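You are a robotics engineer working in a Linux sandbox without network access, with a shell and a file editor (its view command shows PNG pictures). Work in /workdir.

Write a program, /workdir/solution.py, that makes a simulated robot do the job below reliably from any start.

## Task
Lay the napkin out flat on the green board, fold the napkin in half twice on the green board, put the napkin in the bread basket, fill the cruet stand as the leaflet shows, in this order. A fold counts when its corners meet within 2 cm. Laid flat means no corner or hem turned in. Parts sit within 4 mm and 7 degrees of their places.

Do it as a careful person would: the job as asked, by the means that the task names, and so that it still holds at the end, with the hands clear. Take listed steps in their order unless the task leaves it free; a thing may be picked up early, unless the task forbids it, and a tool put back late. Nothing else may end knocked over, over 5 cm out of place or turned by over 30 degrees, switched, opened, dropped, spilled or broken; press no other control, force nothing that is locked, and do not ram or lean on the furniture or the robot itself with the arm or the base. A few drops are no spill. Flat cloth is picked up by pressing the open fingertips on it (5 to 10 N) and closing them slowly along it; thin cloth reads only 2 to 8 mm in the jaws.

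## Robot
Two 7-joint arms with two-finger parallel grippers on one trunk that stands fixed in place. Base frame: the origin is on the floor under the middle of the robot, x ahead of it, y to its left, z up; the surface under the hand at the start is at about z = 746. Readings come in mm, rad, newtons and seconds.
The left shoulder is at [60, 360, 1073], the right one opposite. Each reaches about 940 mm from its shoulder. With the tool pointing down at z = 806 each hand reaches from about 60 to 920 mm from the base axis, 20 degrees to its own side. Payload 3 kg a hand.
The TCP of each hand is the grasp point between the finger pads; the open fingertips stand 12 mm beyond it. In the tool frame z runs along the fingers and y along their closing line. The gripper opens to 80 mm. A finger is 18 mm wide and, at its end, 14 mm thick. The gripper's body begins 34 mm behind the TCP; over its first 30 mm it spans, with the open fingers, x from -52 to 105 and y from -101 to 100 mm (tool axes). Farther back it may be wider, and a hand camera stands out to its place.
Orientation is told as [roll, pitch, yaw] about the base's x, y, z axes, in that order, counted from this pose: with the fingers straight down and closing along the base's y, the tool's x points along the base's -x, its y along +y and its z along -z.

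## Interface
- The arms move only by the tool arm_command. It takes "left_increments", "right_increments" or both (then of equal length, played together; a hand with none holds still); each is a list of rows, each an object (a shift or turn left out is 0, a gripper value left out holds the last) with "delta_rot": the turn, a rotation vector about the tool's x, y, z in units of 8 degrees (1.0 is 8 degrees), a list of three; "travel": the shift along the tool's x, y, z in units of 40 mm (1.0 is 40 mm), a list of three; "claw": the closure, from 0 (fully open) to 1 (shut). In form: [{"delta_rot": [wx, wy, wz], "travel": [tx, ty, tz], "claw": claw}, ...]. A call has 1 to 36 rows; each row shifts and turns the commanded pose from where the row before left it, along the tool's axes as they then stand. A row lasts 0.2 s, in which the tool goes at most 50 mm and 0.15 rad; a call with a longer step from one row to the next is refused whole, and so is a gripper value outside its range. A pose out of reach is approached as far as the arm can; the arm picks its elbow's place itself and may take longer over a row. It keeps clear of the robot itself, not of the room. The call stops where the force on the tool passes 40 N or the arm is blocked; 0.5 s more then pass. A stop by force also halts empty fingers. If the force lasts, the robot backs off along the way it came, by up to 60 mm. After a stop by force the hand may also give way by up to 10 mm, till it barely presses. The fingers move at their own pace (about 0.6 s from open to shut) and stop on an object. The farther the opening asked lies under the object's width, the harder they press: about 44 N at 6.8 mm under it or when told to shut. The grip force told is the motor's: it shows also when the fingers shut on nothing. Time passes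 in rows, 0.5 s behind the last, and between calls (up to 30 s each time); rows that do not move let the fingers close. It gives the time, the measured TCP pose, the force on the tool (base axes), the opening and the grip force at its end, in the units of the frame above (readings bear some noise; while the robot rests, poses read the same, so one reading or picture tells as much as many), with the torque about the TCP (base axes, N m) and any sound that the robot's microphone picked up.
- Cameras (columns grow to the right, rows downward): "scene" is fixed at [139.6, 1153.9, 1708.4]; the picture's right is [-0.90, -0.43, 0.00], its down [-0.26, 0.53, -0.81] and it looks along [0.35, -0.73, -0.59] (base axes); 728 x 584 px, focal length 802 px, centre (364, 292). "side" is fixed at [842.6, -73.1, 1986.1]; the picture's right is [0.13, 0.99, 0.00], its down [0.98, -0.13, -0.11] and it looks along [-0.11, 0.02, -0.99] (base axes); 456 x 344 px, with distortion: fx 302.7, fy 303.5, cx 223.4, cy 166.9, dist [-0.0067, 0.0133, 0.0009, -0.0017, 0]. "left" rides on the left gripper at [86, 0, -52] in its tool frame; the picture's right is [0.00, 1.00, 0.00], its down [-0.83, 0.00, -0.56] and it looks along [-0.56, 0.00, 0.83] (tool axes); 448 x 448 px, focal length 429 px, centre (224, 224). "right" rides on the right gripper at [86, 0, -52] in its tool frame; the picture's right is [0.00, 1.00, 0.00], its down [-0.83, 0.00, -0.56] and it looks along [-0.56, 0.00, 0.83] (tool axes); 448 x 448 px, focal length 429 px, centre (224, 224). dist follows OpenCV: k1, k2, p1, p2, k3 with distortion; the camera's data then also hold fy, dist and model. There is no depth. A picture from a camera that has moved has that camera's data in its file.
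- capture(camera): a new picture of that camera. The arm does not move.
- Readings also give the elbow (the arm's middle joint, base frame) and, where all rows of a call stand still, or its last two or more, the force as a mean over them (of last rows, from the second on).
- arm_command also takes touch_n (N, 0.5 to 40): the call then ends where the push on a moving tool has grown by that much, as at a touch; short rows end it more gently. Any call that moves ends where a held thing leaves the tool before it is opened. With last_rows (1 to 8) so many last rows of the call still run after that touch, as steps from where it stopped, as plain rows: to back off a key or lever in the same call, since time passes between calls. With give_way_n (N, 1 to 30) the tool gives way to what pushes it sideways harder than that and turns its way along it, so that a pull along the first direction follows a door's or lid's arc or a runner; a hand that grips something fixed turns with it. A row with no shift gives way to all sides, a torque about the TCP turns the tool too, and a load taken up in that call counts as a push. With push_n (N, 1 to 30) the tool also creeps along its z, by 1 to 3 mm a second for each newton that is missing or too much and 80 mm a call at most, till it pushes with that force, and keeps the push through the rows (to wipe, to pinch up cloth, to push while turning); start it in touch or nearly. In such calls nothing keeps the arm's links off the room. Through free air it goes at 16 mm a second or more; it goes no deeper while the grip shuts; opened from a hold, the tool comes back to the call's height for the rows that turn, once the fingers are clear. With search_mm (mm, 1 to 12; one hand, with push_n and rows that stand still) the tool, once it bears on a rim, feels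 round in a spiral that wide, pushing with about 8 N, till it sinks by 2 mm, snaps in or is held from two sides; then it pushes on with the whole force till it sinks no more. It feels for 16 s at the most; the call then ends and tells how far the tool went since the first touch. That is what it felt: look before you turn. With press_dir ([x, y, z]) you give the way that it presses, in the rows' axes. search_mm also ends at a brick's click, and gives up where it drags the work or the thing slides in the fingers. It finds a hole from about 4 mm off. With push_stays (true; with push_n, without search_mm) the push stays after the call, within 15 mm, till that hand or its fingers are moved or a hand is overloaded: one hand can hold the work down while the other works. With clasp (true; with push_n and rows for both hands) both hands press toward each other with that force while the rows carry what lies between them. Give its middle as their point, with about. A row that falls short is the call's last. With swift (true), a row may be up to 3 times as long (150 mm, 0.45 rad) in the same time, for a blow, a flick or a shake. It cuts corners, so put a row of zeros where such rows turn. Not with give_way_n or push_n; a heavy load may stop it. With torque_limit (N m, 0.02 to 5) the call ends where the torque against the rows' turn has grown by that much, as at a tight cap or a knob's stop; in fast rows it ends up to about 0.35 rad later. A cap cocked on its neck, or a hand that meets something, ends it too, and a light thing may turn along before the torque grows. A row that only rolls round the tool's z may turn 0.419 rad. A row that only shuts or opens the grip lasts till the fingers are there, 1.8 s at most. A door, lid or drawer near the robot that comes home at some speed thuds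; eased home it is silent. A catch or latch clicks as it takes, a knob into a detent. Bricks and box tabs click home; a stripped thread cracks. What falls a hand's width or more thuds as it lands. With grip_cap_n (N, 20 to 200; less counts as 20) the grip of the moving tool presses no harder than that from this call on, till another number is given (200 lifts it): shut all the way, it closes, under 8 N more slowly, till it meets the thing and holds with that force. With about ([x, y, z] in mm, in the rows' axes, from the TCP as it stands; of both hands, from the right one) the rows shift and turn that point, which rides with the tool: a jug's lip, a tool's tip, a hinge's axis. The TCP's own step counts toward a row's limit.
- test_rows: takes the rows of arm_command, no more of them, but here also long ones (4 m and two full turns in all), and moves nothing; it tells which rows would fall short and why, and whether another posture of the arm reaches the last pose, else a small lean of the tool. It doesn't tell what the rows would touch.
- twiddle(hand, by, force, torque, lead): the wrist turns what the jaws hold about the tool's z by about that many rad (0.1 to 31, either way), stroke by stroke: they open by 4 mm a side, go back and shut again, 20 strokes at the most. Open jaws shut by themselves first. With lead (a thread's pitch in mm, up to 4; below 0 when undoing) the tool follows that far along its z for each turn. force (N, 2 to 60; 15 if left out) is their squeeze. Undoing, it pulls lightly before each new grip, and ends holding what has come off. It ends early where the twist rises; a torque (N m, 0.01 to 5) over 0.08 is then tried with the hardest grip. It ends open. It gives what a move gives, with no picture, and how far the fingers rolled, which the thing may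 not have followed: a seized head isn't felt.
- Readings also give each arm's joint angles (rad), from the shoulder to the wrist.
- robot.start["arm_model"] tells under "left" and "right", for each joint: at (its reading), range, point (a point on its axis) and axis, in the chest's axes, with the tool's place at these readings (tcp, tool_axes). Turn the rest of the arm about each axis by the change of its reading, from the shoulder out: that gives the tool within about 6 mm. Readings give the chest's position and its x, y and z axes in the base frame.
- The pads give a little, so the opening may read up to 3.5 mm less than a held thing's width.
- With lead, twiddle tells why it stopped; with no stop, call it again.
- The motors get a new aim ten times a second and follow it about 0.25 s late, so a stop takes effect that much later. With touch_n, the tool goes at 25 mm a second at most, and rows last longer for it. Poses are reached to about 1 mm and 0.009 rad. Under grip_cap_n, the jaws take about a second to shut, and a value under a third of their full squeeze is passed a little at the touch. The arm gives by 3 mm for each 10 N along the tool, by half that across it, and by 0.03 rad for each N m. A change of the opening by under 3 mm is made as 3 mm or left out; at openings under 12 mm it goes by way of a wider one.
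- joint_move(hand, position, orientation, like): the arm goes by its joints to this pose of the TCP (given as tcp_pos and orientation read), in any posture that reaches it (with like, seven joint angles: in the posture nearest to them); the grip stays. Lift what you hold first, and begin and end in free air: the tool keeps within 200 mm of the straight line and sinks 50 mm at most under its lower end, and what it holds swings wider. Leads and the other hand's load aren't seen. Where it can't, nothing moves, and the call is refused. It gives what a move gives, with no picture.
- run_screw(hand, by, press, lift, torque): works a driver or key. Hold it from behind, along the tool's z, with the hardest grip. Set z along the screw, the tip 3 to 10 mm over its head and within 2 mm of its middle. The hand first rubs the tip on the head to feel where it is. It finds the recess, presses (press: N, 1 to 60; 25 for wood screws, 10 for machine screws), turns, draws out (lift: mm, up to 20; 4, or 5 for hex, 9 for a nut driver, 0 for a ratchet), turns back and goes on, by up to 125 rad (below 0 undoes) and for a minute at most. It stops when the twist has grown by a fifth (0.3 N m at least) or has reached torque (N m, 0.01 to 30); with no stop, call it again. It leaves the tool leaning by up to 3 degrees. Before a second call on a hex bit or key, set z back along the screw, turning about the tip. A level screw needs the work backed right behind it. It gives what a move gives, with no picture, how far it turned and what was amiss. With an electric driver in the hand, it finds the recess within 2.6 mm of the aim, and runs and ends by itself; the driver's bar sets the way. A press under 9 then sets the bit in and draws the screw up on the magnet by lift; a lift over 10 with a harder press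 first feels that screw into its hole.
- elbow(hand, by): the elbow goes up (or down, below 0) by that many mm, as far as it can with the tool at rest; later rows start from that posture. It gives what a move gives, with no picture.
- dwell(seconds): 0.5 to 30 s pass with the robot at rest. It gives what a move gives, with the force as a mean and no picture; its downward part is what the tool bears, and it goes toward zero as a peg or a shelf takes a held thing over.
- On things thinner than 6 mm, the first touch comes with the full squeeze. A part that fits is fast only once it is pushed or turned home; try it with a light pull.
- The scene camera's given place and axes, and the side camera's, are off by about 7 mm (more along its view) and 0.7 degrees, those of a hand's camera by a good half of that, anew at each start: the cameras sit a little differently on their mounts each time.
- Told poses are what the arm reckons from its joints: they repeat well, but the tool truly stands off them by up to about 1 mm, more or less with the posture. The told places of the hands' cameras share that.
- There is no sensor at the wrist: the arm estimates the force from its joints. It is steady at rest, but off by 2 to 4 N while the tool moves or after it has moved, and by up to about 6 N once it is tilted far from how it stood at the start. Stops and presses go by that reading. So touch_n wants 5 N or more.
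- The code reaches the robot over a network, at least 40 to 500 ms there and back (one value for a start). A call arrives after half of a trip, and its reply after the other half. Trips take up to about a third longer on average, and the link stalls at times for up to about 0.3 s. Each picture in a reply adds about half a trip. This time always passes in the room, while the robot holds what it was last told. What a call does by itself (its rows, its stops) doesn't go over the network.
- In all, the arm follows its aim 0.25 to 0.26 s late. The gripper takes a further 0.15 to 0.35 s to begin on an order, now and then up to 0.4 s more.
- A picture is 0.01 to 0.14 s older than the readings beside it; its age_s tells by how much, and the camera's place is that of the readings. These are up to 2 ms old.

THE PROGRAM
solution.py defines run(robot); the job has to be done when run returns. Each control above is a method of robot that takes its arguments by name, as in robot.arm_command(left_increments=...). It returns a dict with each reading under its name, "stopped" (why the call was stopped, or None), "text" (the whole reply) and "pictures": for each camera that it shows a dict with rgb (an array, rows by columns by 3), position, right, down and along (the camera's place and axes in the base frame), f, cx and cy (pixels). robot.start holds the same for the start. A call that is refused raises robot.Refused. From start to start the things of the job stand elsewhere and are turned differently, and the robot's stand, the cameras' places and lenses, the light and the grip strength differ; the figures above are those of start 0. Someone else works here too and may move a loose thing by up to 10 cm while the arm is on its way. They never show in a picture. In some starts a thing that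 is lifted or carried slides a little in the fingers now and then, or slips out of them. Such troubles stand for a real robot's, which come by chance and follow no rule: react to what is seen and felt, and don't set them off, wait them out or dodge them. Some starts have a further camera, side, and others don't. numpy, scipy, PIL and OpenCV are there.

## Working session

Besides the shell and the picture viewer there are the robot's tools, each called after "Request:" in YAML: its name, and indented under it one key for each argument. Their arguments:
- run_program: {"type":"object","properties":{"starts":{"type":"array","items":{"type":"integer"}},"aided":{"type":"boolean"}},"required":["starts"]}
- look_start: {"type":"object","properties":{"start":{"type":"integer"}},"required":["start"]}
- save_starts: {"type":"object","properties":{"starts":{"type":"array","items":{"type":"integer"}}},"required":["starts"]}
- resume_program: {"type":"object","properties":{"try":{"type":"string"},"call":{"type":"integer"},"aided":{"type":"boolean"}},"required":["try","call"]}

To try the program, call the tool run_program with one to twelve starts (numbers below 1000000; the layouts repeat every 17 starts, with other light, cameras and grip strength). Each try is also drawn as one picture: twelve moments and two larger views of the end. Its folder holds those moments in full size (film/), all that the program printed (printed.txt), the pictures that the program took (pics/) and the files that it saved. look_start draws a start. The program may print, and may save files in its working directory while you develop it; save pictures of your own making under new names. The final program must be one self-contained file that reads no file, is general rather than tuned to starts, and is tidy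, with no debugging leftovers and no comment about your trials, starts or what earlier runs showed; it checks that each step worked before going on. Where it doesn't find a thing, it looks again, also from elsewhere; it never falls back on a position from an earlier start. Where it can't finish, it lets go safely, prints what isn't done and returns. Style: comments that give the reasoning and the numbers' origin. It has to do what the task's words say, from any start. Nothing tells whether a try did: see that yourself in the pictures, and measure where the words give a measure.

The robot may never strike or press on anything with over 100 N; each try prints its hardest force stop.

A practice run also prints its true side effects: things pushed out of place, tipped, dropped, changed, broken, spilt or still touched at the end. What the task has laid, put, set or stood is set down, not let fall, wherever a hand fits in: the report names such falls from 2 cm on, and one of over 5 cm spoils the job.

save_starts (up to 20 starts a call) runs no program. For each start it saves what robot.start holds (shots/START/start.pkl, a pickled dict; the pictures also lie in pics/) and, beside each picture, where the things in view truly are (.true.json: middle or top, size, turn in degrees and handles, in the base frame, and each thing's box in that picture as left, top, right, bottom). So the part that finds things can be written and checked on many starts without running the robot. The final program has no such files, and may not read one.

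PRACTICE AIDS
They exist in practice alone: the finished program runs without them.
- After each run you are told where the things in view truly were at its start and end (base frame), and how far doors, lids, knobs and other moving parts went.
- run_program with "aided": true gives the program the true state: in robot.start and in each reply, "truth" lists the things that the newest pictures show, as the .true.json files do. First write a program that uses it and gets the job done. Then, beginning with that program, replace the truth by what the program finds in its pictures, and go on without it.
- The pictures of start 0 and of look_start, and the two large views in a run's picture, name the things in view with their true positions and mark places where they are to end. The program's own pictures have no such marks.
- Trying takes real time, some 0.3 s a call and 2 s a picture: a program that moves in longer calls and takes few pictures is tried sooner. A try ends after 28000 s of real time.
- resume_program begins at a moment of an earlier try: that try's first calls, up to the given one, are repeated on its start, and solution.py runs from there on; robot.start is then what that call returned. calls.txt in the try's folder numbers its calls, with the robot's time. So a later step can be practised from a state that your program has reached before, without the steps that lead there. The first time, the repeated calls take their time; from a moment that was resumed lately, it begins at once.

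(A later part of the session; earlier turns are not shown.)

```bash
cd /workdir && ls -la . src dev runs | head -150 && cat src/a_motion.py src/b_camera.py
```

```text
.:
total 76
drwxr-xr-x 10 agent agent  4096 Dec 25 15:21 .
drwxr-xr-x 22 root  root   4096 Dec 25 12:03 ..
drwxr-xr-x  2 agent agent  4096 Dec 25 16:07 __pycache__
drwxr-xr-x  2 agent agent  4096 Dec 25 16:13 dev
drwxr-xr-x  2 agent agent  4096 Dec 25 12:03 pics
drwxr-xr-x 73 agent agent  4096 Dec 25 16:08 runs
drwxr-xr-x 19 agent agent  4096 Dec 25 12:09 shots
-rw-r--r--  1 agent agent 35855 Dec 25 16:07 solution.py
drwxr-xr-x  2 agent agent  4096 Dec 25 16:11 src
drwxr-xr-x  3 agent agent  4096 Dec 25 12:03 start0
drwxr-xr-x  2 agent agent  4096 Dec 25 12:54 view

dev:
total 256
drwxr-xr-x  2 agent agent 4096 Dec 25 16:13 .
drwxr-xr-x 10 agent agent 4096 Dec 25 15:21 ..
-rw-r--r--  1 agent agent  436 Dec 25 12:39 base.py
-rw-r--r--  1 agent agent  294 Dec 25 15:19 crop.py
-rw-r--r--  1 agent agent  969 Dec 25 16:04 dbg.py
-rwxr-xr-x  1 agent agent  192 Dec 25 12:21 exp.sh
-rwxr-xr-x  1 agent agent  230 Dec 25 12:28 last.sh
-rw-r--r--  1 agent agent 3315 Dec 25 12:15 lib0.py
-rw-r--r--  1 agent agent  430 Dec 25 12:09 mont.py
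-rw-r--r--  1 agent agent  607 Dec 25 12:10 mont2.py
-rw-r--r--  1 agent agent  293 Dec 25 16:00 mount0.pkl
-rwxr-xr-x  1 agent agent  163 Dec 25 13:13 pics.sh
-rw-r--r--  1 agent agent  581 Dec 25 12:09 summ.py
-rw-r--r--  1 agent agent  689 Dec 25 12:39 t1.py
-rw-r--r--  1 agent agent  609 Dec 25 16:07 t2.py
-rw-r--r--  1 agent agent 1731 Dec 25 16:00 t3.py
-rw-r--r--  1 agent agent 1504 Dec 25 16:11 t4.py
-rw-r--r--  1 agent agent  854 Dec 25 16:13 t5.py
-rw-r--r--  1 agent agent  945 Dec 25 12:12 tile.py
-rw-r--r--  1 agent agent 1019 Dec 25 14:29 w1.py
-rw-r--r--  1 agent agent 1103 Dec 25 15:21 w2.py
-rw-r--r--  1 agent agent  562 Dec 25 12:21 x1.py
-rw-r--r--  1 agent agent 1447 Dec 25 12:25 x2.py
-rw-r--r--  1 agent agent 1401 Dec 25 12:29 x3.py
-rw-r--r--  1 agent agent 1362 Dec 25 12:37 x4.py
-rw-r--r--  1 agent agent 1023 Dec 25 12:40 x5.py
-rw-r--r--  1 agent agent  656 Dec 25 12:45 x6.py
-rw-r--r--  1 agent agent 1321 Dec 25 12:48 x7.py
-rw-r--r--  1 agent agent 1123 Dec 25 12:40 x_common.py
-rw-r--r--  1 agent agent 1108 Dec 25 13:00 y1.py
-rw-r--r--  1 agent agent 1968 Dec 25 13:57 y10.py
-rw-r--r--  1 agent agent 1551 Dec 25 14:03 y11.py
-rw-r--r--  1 agent agent  405 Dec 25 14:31 y12.py
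-rw-r--r--  1 agent agent 1537 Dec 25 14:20 y13.py
-rw-r--r--  1 agent agent 1405 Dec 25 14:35 y14.py
-rw-r--r--  1 agent agent 1331 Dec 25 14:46 y15.py
-rw-r--r--  1 agent agent  576 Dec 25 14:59 y16.py
-rw-r--r--  1 agent agent 1661 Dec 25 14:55 y17.py
-rw-r--r--  1 agent agent 1233 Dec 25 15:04 y18.py
-rw-r--r--  1 agent agent 2339 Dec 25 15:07 y19.py
-rw-r--r--  1 agent agent 1392 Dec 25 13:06 y2.py
-rw-r--r--  1 agent agent  664 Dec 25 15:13 y20.py
-rw-r--r--  1 agent agent 1111 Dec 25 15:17 y21.py
-rw-r--r--  1 agent agent 1392 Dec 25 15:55 y22.py
-rw-r--r--  1 agent agent  640 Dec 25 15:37 y23.py
-rw-r--r--  1 agent agent 1670 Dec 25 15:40 y24.py
-rw-r--r--  1 agent agent 1651 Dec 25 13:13 y3.py
-rw-r--r--  1 agent agent  909 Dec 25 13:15 y4.py
-rw-r--r--  1 agent agent  590 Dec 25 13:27 y5.py
-rw-r--r--  1 agent agent 1186 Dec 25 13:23 y6.py
-rw-r--r--  1 agent agent  762 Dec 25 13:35 y7.py
-rw-r--r--  1 agent agent 1045 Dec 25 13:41 y8.py
-rw-r--r--  1 agent agent  384 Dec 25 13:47 y9.py
-rw-r--r--  1 agent agent 2159 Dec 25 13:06 y_common.py
-rw-r--r--  1 agent agent 2137 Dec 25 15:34 y_e.py
-rw-r--r--  1 agent agent 7270 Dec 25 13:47 y_pair.py
-rw-r--r--  1 agent agent 2183 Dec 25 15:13 y_s.py
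-rw-r--r--  1 agent agent 8995 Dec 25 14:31 y_z.py
-rw-r--r--  1 agent agent 2329 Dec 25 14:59 y_z2.py
-rw-r--r--  1 agent agent 1369 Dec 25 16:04 z1.py
-rw-r--r--  1 agent agent 1057 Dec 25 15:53 z2.py

runs:
total 292
drwxr-xr-x 73 agent agent 4096 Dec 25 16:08 .
drwxr-xr-x 10 agent agent 4096 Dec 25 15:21 ..
drwxr-xr-x  4 agent agent 4096 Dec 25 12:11 002_start0
drwxr-xr-x  4 agent agent 4096 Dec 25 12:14 003_start0
drwxr-xr-x  4 agent agent 4096 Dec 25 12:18 004_start0
drwxr-xr-x  4 agent agent 4096 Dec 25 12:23 005_start0
drwxr-xr-x  4 agent agent 4096 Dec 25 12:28 006_start0
drwxr-xr-x  4 agent agent 4096 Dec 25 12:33 007_start0
drwxr-xr-x  4 agent agent 4096 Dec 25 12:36 008_start0
drwxr-xr-x  4 agent agent 4096 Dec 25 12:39 009_start0
drwxr-xr-x  4 agent agent 4096 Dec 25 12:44 010_start0
drwxr-xr-x  4 agent agent 4096 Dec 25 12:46 011_start0
drwxr-xr-x  4 agent agent 4096 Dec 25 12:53 012_start1
drwxr-xr-x  4 agent agent 4096 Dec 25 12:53 012_start2
drwxr-xr-x  4 agent agent 4096 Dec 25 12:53 012_start3
drwxr-xr-x  4 agent agent 4096 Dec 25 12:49 012_start4
drwxr-xr-x  4 agent agent 4096 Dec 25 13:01 013_start0
drwxr-xr-x  4 agent agent 4096 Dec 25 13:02 014_start0
drwxr-xr-x  4 agent agent 4096 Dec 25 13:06 015_start0
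drwxr-xr-x  4 agent agent 4096 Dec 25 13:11 016_start0
drwxr-xr-x  4 agent agent 4096 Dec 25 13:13 017_start0
drwxr-xr-x  4 agent agent 4096 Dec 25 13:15 018_start0
drwxr-xr-x  4 agent agent 4096 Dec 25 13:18 019_start0
drwxr-xr-x  4 agent agent 4096 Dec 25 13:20 020_start0
drwxr-xr-x  4 agent agent 4096 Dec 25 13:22 021_start0
drwxr-xr-x  4 agent agent 4096 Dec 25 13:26 022_start0
drwxr-xr-x  4 agent agent 4096 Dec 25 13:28 023_start0
drwxr-xr-x  4 agent agent 4096 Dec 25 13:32 024_start0
drwxr-xr-x  4 agent agent 4096 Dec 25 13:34 025_start0
drwxr-xr-x  4 agent agent 4096 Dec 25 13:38 026_start0
drwxr-xr-x  4 agent agent 4096 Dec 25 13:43 027_start0
drwxr-xr-x  4 agent agent 4096 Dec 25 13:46 028_start0
drwxr-xr-x  4 agent agent 4096 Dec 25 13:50 029_start0
drwxr-xr-x  4 agent agent 4096 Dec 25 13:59 030_start0
drwxr-xr-x  4 agent agent 4096 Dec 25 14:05 031_start0
drwxr-xr-x  4 agent agent 4096 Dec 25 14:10 032_start0
drwxr-xr-x  4 agent agent 4096 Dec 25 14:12 033_start0
drwxr-xr-x  4 agent agent 4096 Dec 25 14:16 034_start0
drwxr-xr-x  4 agent agent 4096 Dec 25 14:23 035_start0
drwxr-xr-x  4 agent agent 4096 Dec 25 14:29 036_start0
drwxr-xr-x  4 agent agent 4096 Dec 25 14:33 037_start0
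drwxr-xr-x  4 agent agent 4096 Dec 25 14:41 038_start0
drwxr-xr-x  4 agent agent 4096 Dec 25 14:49 039_start0
drwxr-xr-x  4 agent agent 4096 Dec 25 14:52 040_start0
drwxr-xr-x  4 agent agent 4096 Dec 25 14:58 041_start0
drwxr-xr-x  4 agent agent 4096 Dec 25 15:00 042_start0
drwxr-xr-x  4 agent agent 4096 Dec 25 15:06 043_start0
drwxr-xr-x  4 agent agent 4096 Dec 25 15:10 044_start0
drwxr-xr-x  4 agent agent 4096 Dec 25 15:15 045_start0
drwxr-xr-x  4 agent agent 4096 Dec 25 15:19 046_start0
drwxr-xr-x  4 agent agent 4096 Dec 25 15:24 047_start0
drwxr-xr-x  4 agent agent 4096 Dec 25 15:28 048_start0
drwxr-xr-x  4 agent agent 4096 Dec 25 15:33 049_start0
drwxr-xr-x  4 agent agent 4096 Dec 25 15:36 050_start0
drwxr-xr-x  4 agent agent 4096 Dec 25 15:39 051_start0
drwxr-xr-x  4 agent agent 4096 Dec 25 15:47 052_start0
drwxr-xr-x  4 agent agent 4096 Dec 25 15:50 053_start0
drwxr-xr-x  4 agent agent 4096 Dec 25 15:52 054_start10
drwxr-xr-x  4 agent agent 4096 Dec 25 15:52 054_start8
drwxr-xr-x  4 agent agent 4096 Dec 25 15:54 055_start10
drwxr-xr-x  4 agent agent 4096 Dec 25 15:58 056_start0
drwxr-xr-x  4 agent agent 4096 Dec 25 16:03 057_start18
drwxr-xr-x  4 agent agent 4096 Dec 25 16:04 057_start21
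drwxr-xr-x  4 agent agent 4096 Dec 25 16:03 057_start25
drwxr-xr-x  4 agent agent 4096 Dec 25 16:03 057_start27
drwxr-xr-x  4 agent agent 4096 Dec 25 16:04 057_start30
drwxr-xr-x  4 agent agent 4096 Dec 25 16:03 057_start33
drwxr-xr-x  4 agent agent 4096 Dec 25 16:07 058_start25
drwxr-xr-x  4 agent agent 4096 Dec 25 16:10 059_start19
drwxr-xr-x  4 agent agent 4096 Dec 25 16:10 059_start21
import itertools
import math

import cv2
import numpy as np
from scipy import ndimage, optimize, signal
from scipy.spatial.transform import Rotation

HANDS = ("left", "right")


class GiveUp(Exception):
    """A step cannot be finished."""


def unit(v):
    v = np.asarray(v, float)
    return v / max(np.linalg.norm(v), 1e-9)


def heading(degrees):
    return np.array([math.cos(math.radians(degrees)), math.sin(math.radians(degrees))])


def bearing(v):
    return math.degrees(math.atan2(v[1], v[0]))


def wrap(degrees, period=360.0):
    return (degrees + period / 2) % period - period / 2


def norm(v):
    return float(np.linalg.norm(v))


# ----------------------------------------------------------------------------- poses
# A pose is (x, y, z, yaw, lean_x, lean_y) in mm and degrees. The tool is turned by yaw
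# about the vertical and then tipped so that its fingers point along the lean vector.
# Yaw is never wrapped, so a straight blend of two poses stays inside the wrist's range.

TOOL_DOWN = np.diag([-1.0, 1.0, -1.0])


def pose(xy, z, yaw=0.0, lean=(0.0, 0.0)):
    return np.array([xy[0], xy[1], z, yaw, lean[0], lean[1]], float)


def raised(p, dz):
    return p + [0, 0, dz, 0, 0, 0]


def blend(path, at):
    """Poses between the waypoints of a path; whole numbers are the waypoints themselves."""
    return np.column_stack([np.interp(at, np.arange(len(path)), column) for column in np.transpose(path)])


def axes(p):
    """The tool's axes as columns, for one pose or for an array of poses."""
    p = np.asarray(p, float)
    zero = np.zeros_like(p[..., 0])
    tip = Rotation.from_rotvec(np.stack([p[..., 5], -p[..., 4], zero], -1), degrees=True)
    turn = Rotation.from_rotvec(np.stack([zero, zero, p[..., 3]], -1), degrees=True)
    return (tip * turn).as_matrix() @ TOOL_DOWN


def pose_from(position, tool_axes, near_yaw):
    z = tool_axes[:, 2]
    lean = unit(z[:2]) * math.degrees(math.atan2(norm(z[:2]), -z[2]))
    turn = axes(pose((0, 0), 0, 0, lean)).T @ tool_axes
    yaw = -math.degrees(math.atan2(turn[1, 0], turn[0, 0]))
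    return pose(position, position[2], near_yaw + wrap(yaw - near_yaw), lean)


class Arms:
    """Turns waypoints into rows and keeps track of where the hands were sent."""

    def __init__(self, robot):
        self.robot = robot
        self.now = robot.start
        self.aim = {}
        for hand in HANDS:
            shoulder, *_, wrist = self.now[hand + "_joint angles"]
            self.aim[hand] = pose((0, 0), 0, math.degrees(wrist - shoulder) * (1 if hand == "left" else -1))
            self.aim[hand] = self.at(hand)

    def tool_axes(self, hand):
        return Rotation.from_euler("xyz", self.now[hand + "_orientation"]).as_matrix() @ TOOL_DOWN

    def at(self, hand):
        return pose_from(self.now[hand + "_tcp_pos"], self.tool_axes(hand), self.aim[hand][3])

    def width(self, hand):
        return self.now[hand + "_grip_width"]

    def force(self, hand):
        return np.array(self.now[hand + "_ft_force"], float)

    def send(self, rows, **options):
        self.now = self.robot.arm_command(**{h + "_increments": r for h, r in rows.items()}, **options)
        return self.now["stopped"]

    def resync(self, hand):
        """After a stop the commanded pose is unknown: the arm gives 0.3 mm per N along the tool."""
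        self.aim[hand] = raised(self.at(hand), -0.3 * max(self.force(hand)[2], 0.0))

    def move(self, paths, step=45.0, opening=None, **options):
        """Play one waypoint or a list of them for each hand, in step. Returns why it stopped, or None.

        The opening is one value, or a list with one for the start and one for each waypoint."""
        paths = {h: np.vstack([self.aim[h], p]) for h, p in paths.items()}
        legs = np.array([np.diff(p, axis=0) for p in paths.values()])
        turn = np.abs(legs[..., 3]) + np.linalg.norm(legs[..., 4:], axis=-1)
        # A row may turn 8.6 degrees; slow moves turn more slowly too.
        cost = np.maximum(np.linalg.norm(legs[..., :3], axis=-1) / step, turn / min(8.0, 2 + step / 5)).max(0)
        if np.all(np.abs(legs[..., [0, 1, 2, 4, 5]]) < 1e-6) and step >= 45:
            cost = turn.max(0) / 22
        stations = np.r_[0, np.cumsum(np.maximum(cost, 1e-6))]
        times = np.linspace(0, stations[-1], math.ceil(stations[-1] - 1e-9) + 1)
        claws = [{}] * len(times) if opening is None else [
            {"claw": 1 - w / 80} for w in np.interp(times, stations, np.broadcast_to(opening, len(stations)))]
        tracks, rows = {}, {}
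        for hand, path in paths.items():
            track = blend(path, np.interp(times, stations, np.arange(len(path))))
            frames = axes(track)
            back = frames[:-1].transpose(0, 2, 1)
            shifts = np.einsum("nij,nj->ni", back, np.diff(track[:, :3], axis=0)) / 40
            turns = Rotation.from_matrix(back @ frames[1:]).as_rotvec(degrees=True) / 8
            tracks[hand] = track
            rows[hand] = [{"travel": s.tolist(), "delta_rot": t.tolist(), **c} for s, t, c in zip(shifts, turns, claws[1:])]
        for first in range(0, len(times) - 1, 36):
            stopped = self.send({h: r[first:first + 36] for h, r in rows.items()}, **options)
            for hand, track in tracks.items():
                self.aim[hand] = track[min(first + 36, len(times) - 1)]
                miss = self.at(hand) - self.aim[hand]
                if norm(miss[:3]) > 12 or norm(miss[3:]) > 4:
                    stopped = stopped or f"the {hand} hand fell short by {norm(miss[:3]):.0f} mm"
            for hand in tracks:
                miss = self.at(hand) - self.aim[hand]
                if stopped or "push_n" in options:
                    self.resync(hand)
                elif norm(self.force(hand)) < 4.5 and (norm(miss[:3]) > 1.6 or norm(miss[3:]) > 0.8):
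                    self.aim[hand] = self.at(hand)
            if stopped:
                return stopped
        return None

    def grip(self, hands, openings, **options):
        """Drive the jaws through a list of openings (mm) with the tools at rest."""
        stopped = self.send({h: [{"claw": 1 - w / 80} for w in openings] for h in hands}, **options)
        if stopped or "push_n" in options:
            for hand in hands:
                self.resync(hand)
        return stopped

    def wait(self, seconds):
        self.now = self.robot.dwell(seconds=seconds)


# ----------------------------------------------------------------------------- cameras

CAMERA_AT = np.array([86.0, 0.0, -52.0])    # on the hand, in tool axes
CAMERA_TILT = 34.3                          # degrees between its view and the fingers


def camera_pose(target, distance, yaw, slant=0.0):
    """The pose that sees a point from that far, from straight above or slanted forward by some degrees."""
    p = pose((0, 0), 0, yaw, heading(yaw) * (slant - CAMERA_TILT))
    along = np.r_[heading(yaw) * math.sin(math.radians(slant)), -math.cos(math.radians(slant))]
    p[:3] = np.asarray(target, float) - along * distance - axes(p) @ CAMERA_AT
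    return p


def on_level(xy, z):
    xy = np.asarray(xy, float)
    return np.concatenate([xy, np.broadcast_to(z, xy.shape[:-1])[..., None]], -1)


def sample(image, pixels):
    """Bilinear values of an image at an array of (column, row) places."""
    where = [pixels[..., 1], pixels[..., 0]]
    if image.ndim == 2:
        return ndimage.map_coordinates(image.astype(np.float32), where, order=1, mode="nearest")
    return np.stack([sample(image[..., k], pixels) for k in range(image.shape[2])], -1)


def redness(rgb):
    """About -0.2 on the board, 0.1 on the table and on white checks, 0.55 on red checks."""
    rgb = np.asarray(rgb, np.float32)
    return (rgb[..., 0] - rgb[..., 1]) / (rgb[..., 0] + rgb[..., 1] + 8)


def is_green(rgb):
    """The board's green; the oil is a yellow green with as much red in it as green."""
    rgb = np.asarray(rgb, np.float32)
    return (redness(rgb) < -0.09) & (rgb[..., 2] > 0.4 * rgb[..., 1]) & (rgb[..., 2] < 0.97 * rgb[..., 1])


def disc(radius):
    size = 2 * round(radius) + 1
    return cv2.getStructuringElement(cv2.MORPH_ELLIPSE, (size, size))


def opened(mask, radius):
    return cv2.morphologyEx(mask.astype(np.uint8), cv2.MORPH_OPEN, disc(radius)) > 0


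def closed(mask, radius):
    return cv2.morphologyEx(mask.astype(np.uint8), cv2.MORPH_CLOSE, disc(radius)) > 0


def grown(mask, radius):
    return cv2.dilate(mask.astype(np.uint8), disc(radius)) > 0


def largest(mask):
    labels, count = ndimage.label(mask)
    return labels == 1 + np.argmax(np.bincount(labels.ravel())[1:]) if count else mask


class View:
    """A picture with its pinhole camera. `seen` leaves out what the hand's own fingers cover."""

    def __init__(self, picture, mount=np.zeros(6), opening=None):
        self.rgb = np.asarray(picture["rgb"])
        self.focal = picture["f"]
        self.centre = np.array([picture["cx"], picture["cy"]]) - 0.5
        self.told_position = np.array(picture["position"], float)
        self.told_frame = np.column_stack([picture[k] for k in ("right", "down", "along")])
        self.correct(mount)
        self.seen = np.ones(self.rgb.shape[:2], bool)
        if opening is not None:
            # The fingertips are about 100 mm from the lens and show below row 335 of 448.
            rows, columns = np.indices(self.seen.shape)
            aside = np.abs(columns - self.centre[0]) / self.focal * 100 - opening / 2
            self.seen = (rows < 0.72 * len(rows)) | (aside < -8) | (aside > 30)

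    def correct(self, mount):
        """Apply the mount's error: a shift (mm) and a turn (degrees), both in the camera's own axes."""
        self.position = self.told_position + self.told_frame @ mount[:3]
        self.frame = self.told_frame @ Rotation.from_rotvec(mount[3:], degrees=True).as_matrix()

    def project(self, points):
        local = (np.asarray(points, float) - self.position) @ self.frame
        return local[..., :2] / np.maximum(local[..., 2:], 1e-3) * self.focal + self.centre

    def rays(self, pixels):
        flat = (np.asarray(pixels, float) - self.centre) / self.focal
        return np.concatenate([flat, np.ones_like(flat[..., :1])], -1) @ self.frame.T

    def locate(self, pixels, z):
        """Where the pixels' rays meet a level."""
        rays = self.rays(pixels)
        return (self.position + rays * ((z - self.position[2]) / np.minimum(rays[..., 2:], -1e-3)))[..., :2]

    def shows(self, points):
        pixels = np.round(self.project(points)).astype(int)
        inner = np.clip(pixels, 1, np.array(self.seen.shape[::-1]) - 2)
        return (inner == pixels).all(-1) & self.seen[inner[..., 1], inner[..., 0]]

    def colours(self, points):
        return sample(self.rgb, self.project(points))


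class Plan:
    """One level of a view, redrawn from straight above: columns along x, rows along y, `scale` pixels a mm."""

    def __init__(self, view, centre, half, z, scale=1.0):
        self.view, self.origin, self.scale = view, np.subtract(centre, half), scale
        rows, columns = np.indices((round(2 * half * scale),) * 2)
        self.xy = self.origin + np.stack([columns, rows], -1) / scale
        points = on_level(self.xy, z)
        self.rgb = cv2.remap(view.rgb, view.project(points).astype(np.float32), None, cv2.INTER_CUBIC,
                             borderMode=cv2.BORDER_REPLICATE).astype(np.float32)
        self.seen = view.shows(points)

    def at(self, image, xy):
        return sample(image, (np.asarray(xy, float) - self.origin) * self.scale)
```

```bash
cd /workdir && cat src/c_body.py src/d_room.py src/e_survey.py
```

```text
# ----------------------------------------------------------------------------- reach and clearance

SHOULDER = {"left": np.array([60.0, 360.0, 1073.0]), "right": np.array([60.0, -360.0, 1073.0])}
ARM_SPAN = 719.0        # shoulder to wrist centre with the arm straight, from the arm model
WRIST_BACK = 207.0      # the wrist centre lies this far behind the TCP ...
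WRIST_ASIDE = 88.0      # ... and this far off the tool's axis, toward the shoulder
# Joint 7 turns from -209 to 119 degrees (mirrored on the right); 15 degrees are kept in hand.
YAW_RANGE = {"left": (-194.0, 104.0), "right": (-104.0, 194.0)}


def wrist_centres(hand, poses):
    z = axes(poses)[..., 2]
    on_axis = poses[..., :3] - WRIST_BACK * z
    home = SHOULDER[hand] - on_axis
    home -= z * (home * z).sum(-1, keepdims=True)
    return on_axis + WRIST_ASIDE * home / np.linalg.norm(home, axis=-1, keepdims=True)


def reach_left(hand, poses):
    """How many mm of reach are to spare at each pose; negative where the wrist cannot turn that far."""
    poses = np.asarray(poses, float)
    arm = wrist_centres(hand, poses) - SHOULDER[hand]
    turn = poses[..., 3] - np.degrees(np.arctan2(arm[..., 1], arm[..., 0]))
    low, high = YAW_RANGE[hand]
    spare = ARM_SPAN - np.linalg.norm(arm, axis=-1)
    return np.where((turn < low) | (turn > high), -100.0, spare)


def box_points(x, y, z, pitch):
    """Points on the faces of a box given by its three ranges."""
    ticks = [np.linspace(a, b, max(2, math.ceil(abs(b - a) / pitch) + 1)) for a, b in (x, y, z)]
    grid = np.stack(np.meshgrid(*ticks, indexing="ij"), -1)
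    inner = np.zeros(grid.shape[:3], bool)
    inner[1:-1, 1:-1, 1:-1] = True
    return grid[~inner]


def finger_points(opening):
    """The pads are 18 x 14 mm; toward the body the fingers bend outward by 12 mm."""
    half = opening / 2
    finger = np.vstack([box_points((-9, 9), (half, half + 14), (-6, 12), 6),
                        box_points((-10, 10), (half + 10, half + 20), (-15, -15), 6),
                        box_points((-11, 11), (half + 12, half + 26), (-34, -24), 8)])
    return np.vstack([finger, finger * [1, -1, 1]])


def body_points():
    """The gripper behind the fingers, as measured in pictures of one hand taken by the other."""
    around = np.array([heading(a) for a in range(0, 360, 20)])
    parts = [box_points((-20, 20), (-102, 102), (-62, -34), 10),
             box_points((-27, 27), (-102, 102), (-122, -76), 16),
             box_points((-52, -25), (-16, 16), (-90, -54), 10),
             box_points((76, 110), (-16, 16), (-93, -58), 11)]
    parts += [box_points((x, x), (-8, 8), (-122 + 0.45 * x, -106 + 0.45 * x), 16) for x in range(30, 80, 10)]
    parts += [np.column_stack([around * radius, np.full(len(around), z)])
              for radius, z in ((46, -120), (90, -125), (90, -155), (46, -190), (60, -230), (60, -300))]
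    return np.vstack(parts)


BODY = body_points()


def hand_points(poses, points):
    poses = np.asarray(poses, float)
    return poses[..., None, :3] + points @ np.swapaxes(axes(poses), -1, -2)


def arm_points(hand, p):
    """A coarse outline of hand, wrist and forearm, as centres and radii of balls."""
    tool = np.array([[0, y, z] for y in (-75, -25, 25, 75) for z in (-55, -95)] +
                    [[0, 0, -5], [93, 0, -75], [-35, 0, -72], [0, 0, -150], [0, 0, -210], [0, 0, -260]], float)
    radii = [33] * 8 + [30, 25, 25, 85, 55, 55] + [85, 70, 70]
    wrist = wrist_centres(hand, p)
    elbow = (wrist + SHOULDER[hand]) / 2 + [0, 0, 180]
    forearm = [wrist + (elbow - wrist) * k for k in (0, 0.3, 0.6)]
    return np.vstack([hand_points(p, tool), forearm]), np.array(radii, float)


def gap_between_arms(left, right):
    (a, ra), (b, rb) = arm_points("left", left), arm_points("right", right)
    return float((np.linalg.norm(a[:, None] - b[None], axis=-1) - ra[:, None] - rb[None]).min())


# ----------------------------------------------------------------------------- obstacles and paths

BOARD_Z = 746.0             # the top of the board, as the task gives it
TABLE_Z = BOARD_Z - 6       # the board is 6 mm thick
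REST = {"left": pose((400, 430), 1100), "right": pose((400, -430), 1100)}


def rotation(degrees):
    return np.column_stack([heading(degrees), heading(degrees + 90)])


def outside(*excess):
    """Signed distance from a solid, given by how far each of its bounds is passed."""
    return np.sqrt(sum(np.maximum(e, 0) ** 2 for e in excess)) + np.minimum(np.maximum.reduce(excess), 0)


class Block:
    """An upright box that stands on the table."""

    def __init__(self, centre, yaw, half, top):
        self.centre, self.yaw, self.half, self.top = np.array(centre, float), yaw, np.array(half, float), top

    def local(self, points):
        return (np.asarray(points, float)[..., :2] - self.centre) @ rotation(self.yaw)

    def world(self, local):
        return self.centre + np.asarray(local, float) @ rotation(self.yaw).T

    def corners(self):
        return self.world(self.half * [[1, 1], [-1, 1], [-1, -1], [1, -1]])

    def distance(self, points):
        beyond = np.abs(self.local(points)) - self.half
        return outside(beyond[..., 0], beyond[..., 1], points[..., 2] - self.top)


class Post:
    """An upright cylinder that stands on the table."""

    def __init__(self, centre, radius, top):
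        self.centre, self.radius, self.top = np.array(centre, float), radius, top

    def distance(self, points):
        return outside(np.linalg.norm(points[..., :2] - self.centre, axis=-1) - self.radius, points[..., 2] - self.top)


class LeafletZone:
    """The leaflet, 265 mm high, leans back by 27 degrees from a foot behind the board's far left half."""

    def __init__(self, board):
        self.board = board

    def distance(self, points):
        ahead, aside = np.moveaxis(self.board.local(points), -1, 0)
        face = (self.board.half[0] - ahead) * math.cos(0.44) + (points[..., 2] - TABLE_Z) * math.sin(0.44)
        return outside(face, -40 - aside, points[..., 2] - (TABLE_Z + 270))


class Planner(Arms):
    """Arms that find their way round what stands on the table, and round each other."""

    def __init__(self, robot):
        super().__init__(robot)
        self.obstacles = []

    def clearance(self, poses, opening, obstacles=None):
        """The least gap between the hand and the room, for each pose. Fingertips may touch the table."""
        points = hand_points(poses, np.vstack([BODY, finger_points(opening)]))
        gap = points[..., :len(BODY), 2].min(-1) - BOARD_Z
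        for obstacle in self.obstacles if obstacles is None else obstacles:
            gap = np.minimum(gap, obstacle.distance(points).min(-1))
        return gap

    def passable(self, paths, opening):
        tracks = {}
        for hand in HANDS:
            path = np.vstack([self.aim[hand], *paths.get(hand, [])])
            tracks[hand] = blend(path, np.linspace(0, len(path) - 1, 43))
            if hand in paths:
                gap = self.clearance(tracks[hand], max(opening or 0, self.width(hand)))
                reach = reach_left(hand, tracks[hand])
                if gap.min() < min(15, gap[0] - 1, gap[-1] - 1) or reach.min() < min(5, reach[0] - 1, reach[-1] - 1):
                    return False
        gap = [gap_between_arms(*pair) for pair in zip(tracks["left"][::3], tracks["right"][::3])]
        return min(gap) >= min(20, gap[0] - 1, max(gap[-1] - 1, 0))

    def route(self, goals, opening):
        """The lowest clear way to the goals: straight, or up, across and down, drawn in if the reach is short."""
        ways = [{hand: [goal] for hand, goal in goals.items()}]
        for pull, height in itertools.product((0.0, 0.12, 0.3), (850, 920, 990, 1060, 1130)):
            ways.append({})
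            for hand, goal in goals.items():
                ends = [raised(p, max(0.0, height - p[2])) for p in (self.aim[hand], goal)]
                for end in ends:
                    end[:2] += pull * (REST[hand][:2] - end[:2])
                ways[-1][hand] = ends + [goal]
        return next((way for way in ways if self.passable(way, opening)), None)

    def go(self, goals, opening=None, step=45.0):
        """Travel through free air. A hand that is in the way goes to its rest first."""
        way = self.route(goals, opening)
        if way is None:
            for hand in sorted(HANDS, key=lambda h: h in goals):
                aside = self.route({hand: REST[hand]}, None)
                if way is None and aside is not None and not self.move(aside, step):
                    way = self.route(goals, opening)
        return "no clear way" if way is None else self.move(way, step, opening)


# ----------------------------------------------------------------------------- board, table and cameras

BOARD_HALF = np.array([205.0, 210.0])       # the board measures 410 by 420 mm


def enclosing_block(xy, top):
    """The smallest rectangle round some points, with its first axis the one nearer to the base's x."""
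    centre, _, angle = cv2.minAreaRect(np.asarray(xy, np.float32))
    block = Block(centre, wrap(angle, 90), (0, 0), top)
    block.half = np.abs(block.local(xy)).max(0)
    return block


def board_in(views, around, half):
    """The rectangle round the largest green patch that the views show together, or None."""
    plans = [Plan(view, around, half, BOARD_Z) for view in views]
    green = np.any([is_green(cv2.blur(plan.rgb, (5, 5))) & plan.seen for plan in plans], 0)
    green = largest(opened(closed(green, 3), 28))
    return enclosing_block(plans[0].xy[green], BOARD_Z) if green.sum() > 150 ** 2 else None


def board_edges(view, board):
    """Pixels where the green ends, searched across the four sides of the expected board."""
    offsets = np.arange(-16, 16.1, 0.5)
    found = []
    for axis, sign in itertools.product((0, 1), (1, -1)):
        local = np.zeros((60, len(offsets), 2))
        local[..., 1 - axis] = np.linspace(-0.94, 0.94, 60)[:, None] * board.half[1 - axis]
        local[..., axis] = sign * (board.half[axis] + offsets)
        points = on_level(board.world(local), BOARD_Z)
        colours = view.colours(points)
        for line, colour, shown in zip(points, colours, view.shows(points).all(1)):
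            green = ndimage.uniform_filter1d(colour[:, 1] - colour[:, 0], 3)
            inside, beyond = np.median(green[:10]), np.median(green[-10:])
            if shown and is_green(colour[:10].mean(0)) and -0.02 < redness(colour[-10:].mean(0)) < 0.2:
                last = np.nonzero(green > (inside + beyond) / 2)[0][-1]
                if last < len(green) - 1:
                    part = (green[last] - (inside + beyond) / 2) / (green[last] - green[last + 1])
                    found.append((*view.project(line[last] + part * (line[last + 1] - line[last])), axis, sign))
    return np.reshape(found, (-1, 4))


def calibrate(views, board):
    """Fit the board and both cameras' mounts to the board's edges, seen by each hand from several sides."""
    def unpack(x):
        return {"left": x[:6], "right": x[6:12]}, Block(x[12:14], x[14], x[15:17], BOARD_Z)

    def beyond(x):
        mounts, block = unpack(x)
        parts = []
        for (hand, view), points in zip(views, edges):
            view.correct(mounts[hand])
            axis, sign = points[:, 2].astype(int), points[:, 3]
            # The outline is the board's rounded top edge, or its foot where the camera sees that side.
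            parts.append(np.minimum(*[sign * block.local(view.locate(points[:, :2], z))[np.arange(len(axis)), axis]
                                      for z in (BOARD_Z - 1, TABLE_Z + 1)]) - block.half[axis])
        return np.concatenate(parts)

    def misfit(x):
        # The mounts are off by some 3 mm (more along the view) and 0.3 degrees. The 50 or so points of an edge
        # share the arm's error of about 0.7 mm, so together they count as one measurement. The board's size
        # tells how far away the cameras are, unless it is plainly another board.
        size = x[15:17] - BOARD_HALF
        return np.r_[x[:12] / np.tile([3, 3, 7, 0.3, 0.3, 0.3], 2), weights * beyond(x) / 0.7 / math.sqrt(50),
                     size / 0.5 * (np.abs(board.half - BOARD_HALF).max() < 8)]

    x = np.r_[np.zeros(12), board.centre, board.yaw, board.half]
    for spread in (10, 3, 2):
        edges = [board_edges(view, unpack(x)[1]) for _, view in views]
        weights = 1 / (1 + (beyond(x) / spread) ** 2)
        x = optimize.least_squares(misfit, x, x_scale="jac").x
    errors = np.abs(beyond(x))
    if len(errors) < 400 or np.median(errors) > 1.5:
        raise GiveUp("the board's edges do not fit a rectangle")
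    return unpack(x)


class Worker(Planner):
    """The arms with their cameras, and what they have found out about the table."""

    def __init__(self, robot):
        super().__init__(robot)
        self.mounts = {hand: np.zeros(6) for hand in HANDS}
        self.board = self.table_edge = None

    def picture(self, hand):
        return View(self.robot.capture(camera=hand)["pictures"][hand], self.mounts[hand], self.width(hand))

    def look(self, hand, target, distance, yaw, slant=0.0):
        """A picture of a point, from as near to the wished side as the arm gets. Empty hands only."""
        wishes = sorted(itertools.product((0, 20, -20, 45, -45, 90, -90), (0, 8, 16, 24, -8, -16), (1, 0.9, 1.15)),
                        key=lambda w: abs(w[0]) / 3 + abs(w[1]) + 100 * abs(w[2] - 1))
        poses = np.array([camera_pose(target, distance * far, yaw + turn, slant + more) for turn, more, far in wishes])
        poses = poses[reach_left(hand, poses) > 15]
        for p in poses[self.clearance(poses, 80) > 20][:4]:
            if not self.go({hand: p}, 80) or self.clearance(self.at(hand), 80) > 20 > norm(self.at(hand)[:3] - p[:3]) / 3:
                return self.picture(hand)
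        raise GiveUp(f"the {hand} hand finds no place to look from")

    def overview(self):
        """The whole board from straight above; yaw 180 holds the camera out beyond the hand."""
        self.go({"left": REST["left"]})
        return self.look("right", on_level(self.board.world((-15, 0)), BOARD_Z), 500, 180)

    def find_board(self):
        """Roughly from the first pictures, then from above, searching the table if need be."""
        self.obstacles = [Block((700, 0), 0, (450, 900), 900)]
        views = [View(picture, opening=80 if name in HANDS else None) for name, picture in self.robot.start["pictures"].items()]
        guess = board_in(views, (600, 0), 550)
        self.go({"left": REST["left"]})
        for spot in ([guess.centre] if guess else []) + [(600, 0), (600, 300), (600, -300)]:
            for _ in range(3):
                guess = board_in([self.look("right", on_level(spot, BOARD_Z) - [15, 0, 0], 520, 180)], spot, 400)
                if guess is None:
                    break
                if norm(guess.centre - spot) < 25:
                    return guess
                spot = guess.centre
        raise GiveUp("no green board is to be seen")

    def survey(self):
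        self.board = self.find_board()
        self.keep_to_board()
        views = []
        for hand, side in (("right", 1), ("left", -1)):
            for local, distance, yaw, slant in (((-15, 0), 500, 180, 0), ((0, 0), 480, 100, 15), ((0, 0), 520, 15, 25),
                                                ((-165, -165), 240, 45, 15), ((-165, -165), 240, 150, 0)):
                views.append((hand, self.look(hand, on_level(self.board.world(local), BOARD_Z), distance, yaw * side, slant)))
            self.go({hand: REST[hand]})
        self.mounts, self.board = calibrate(views, self.board)
        self.keep_to_board()

    def keep_to_board(self):
        """Until they are found, bottles (140 mm) may stand anywhere left of the board, and low things right of it."""
        board = self.board
        self.obstacles = [Block(board.world((0, board.half[1] + 408)), board.yaw, (600, 400), TABLE_Z + 145), LeafletZone(board),
                          Block(board.world((0, -board.half[1] - 408)), board.yaw, (600, 400), TABLE_Z + 70)]
```

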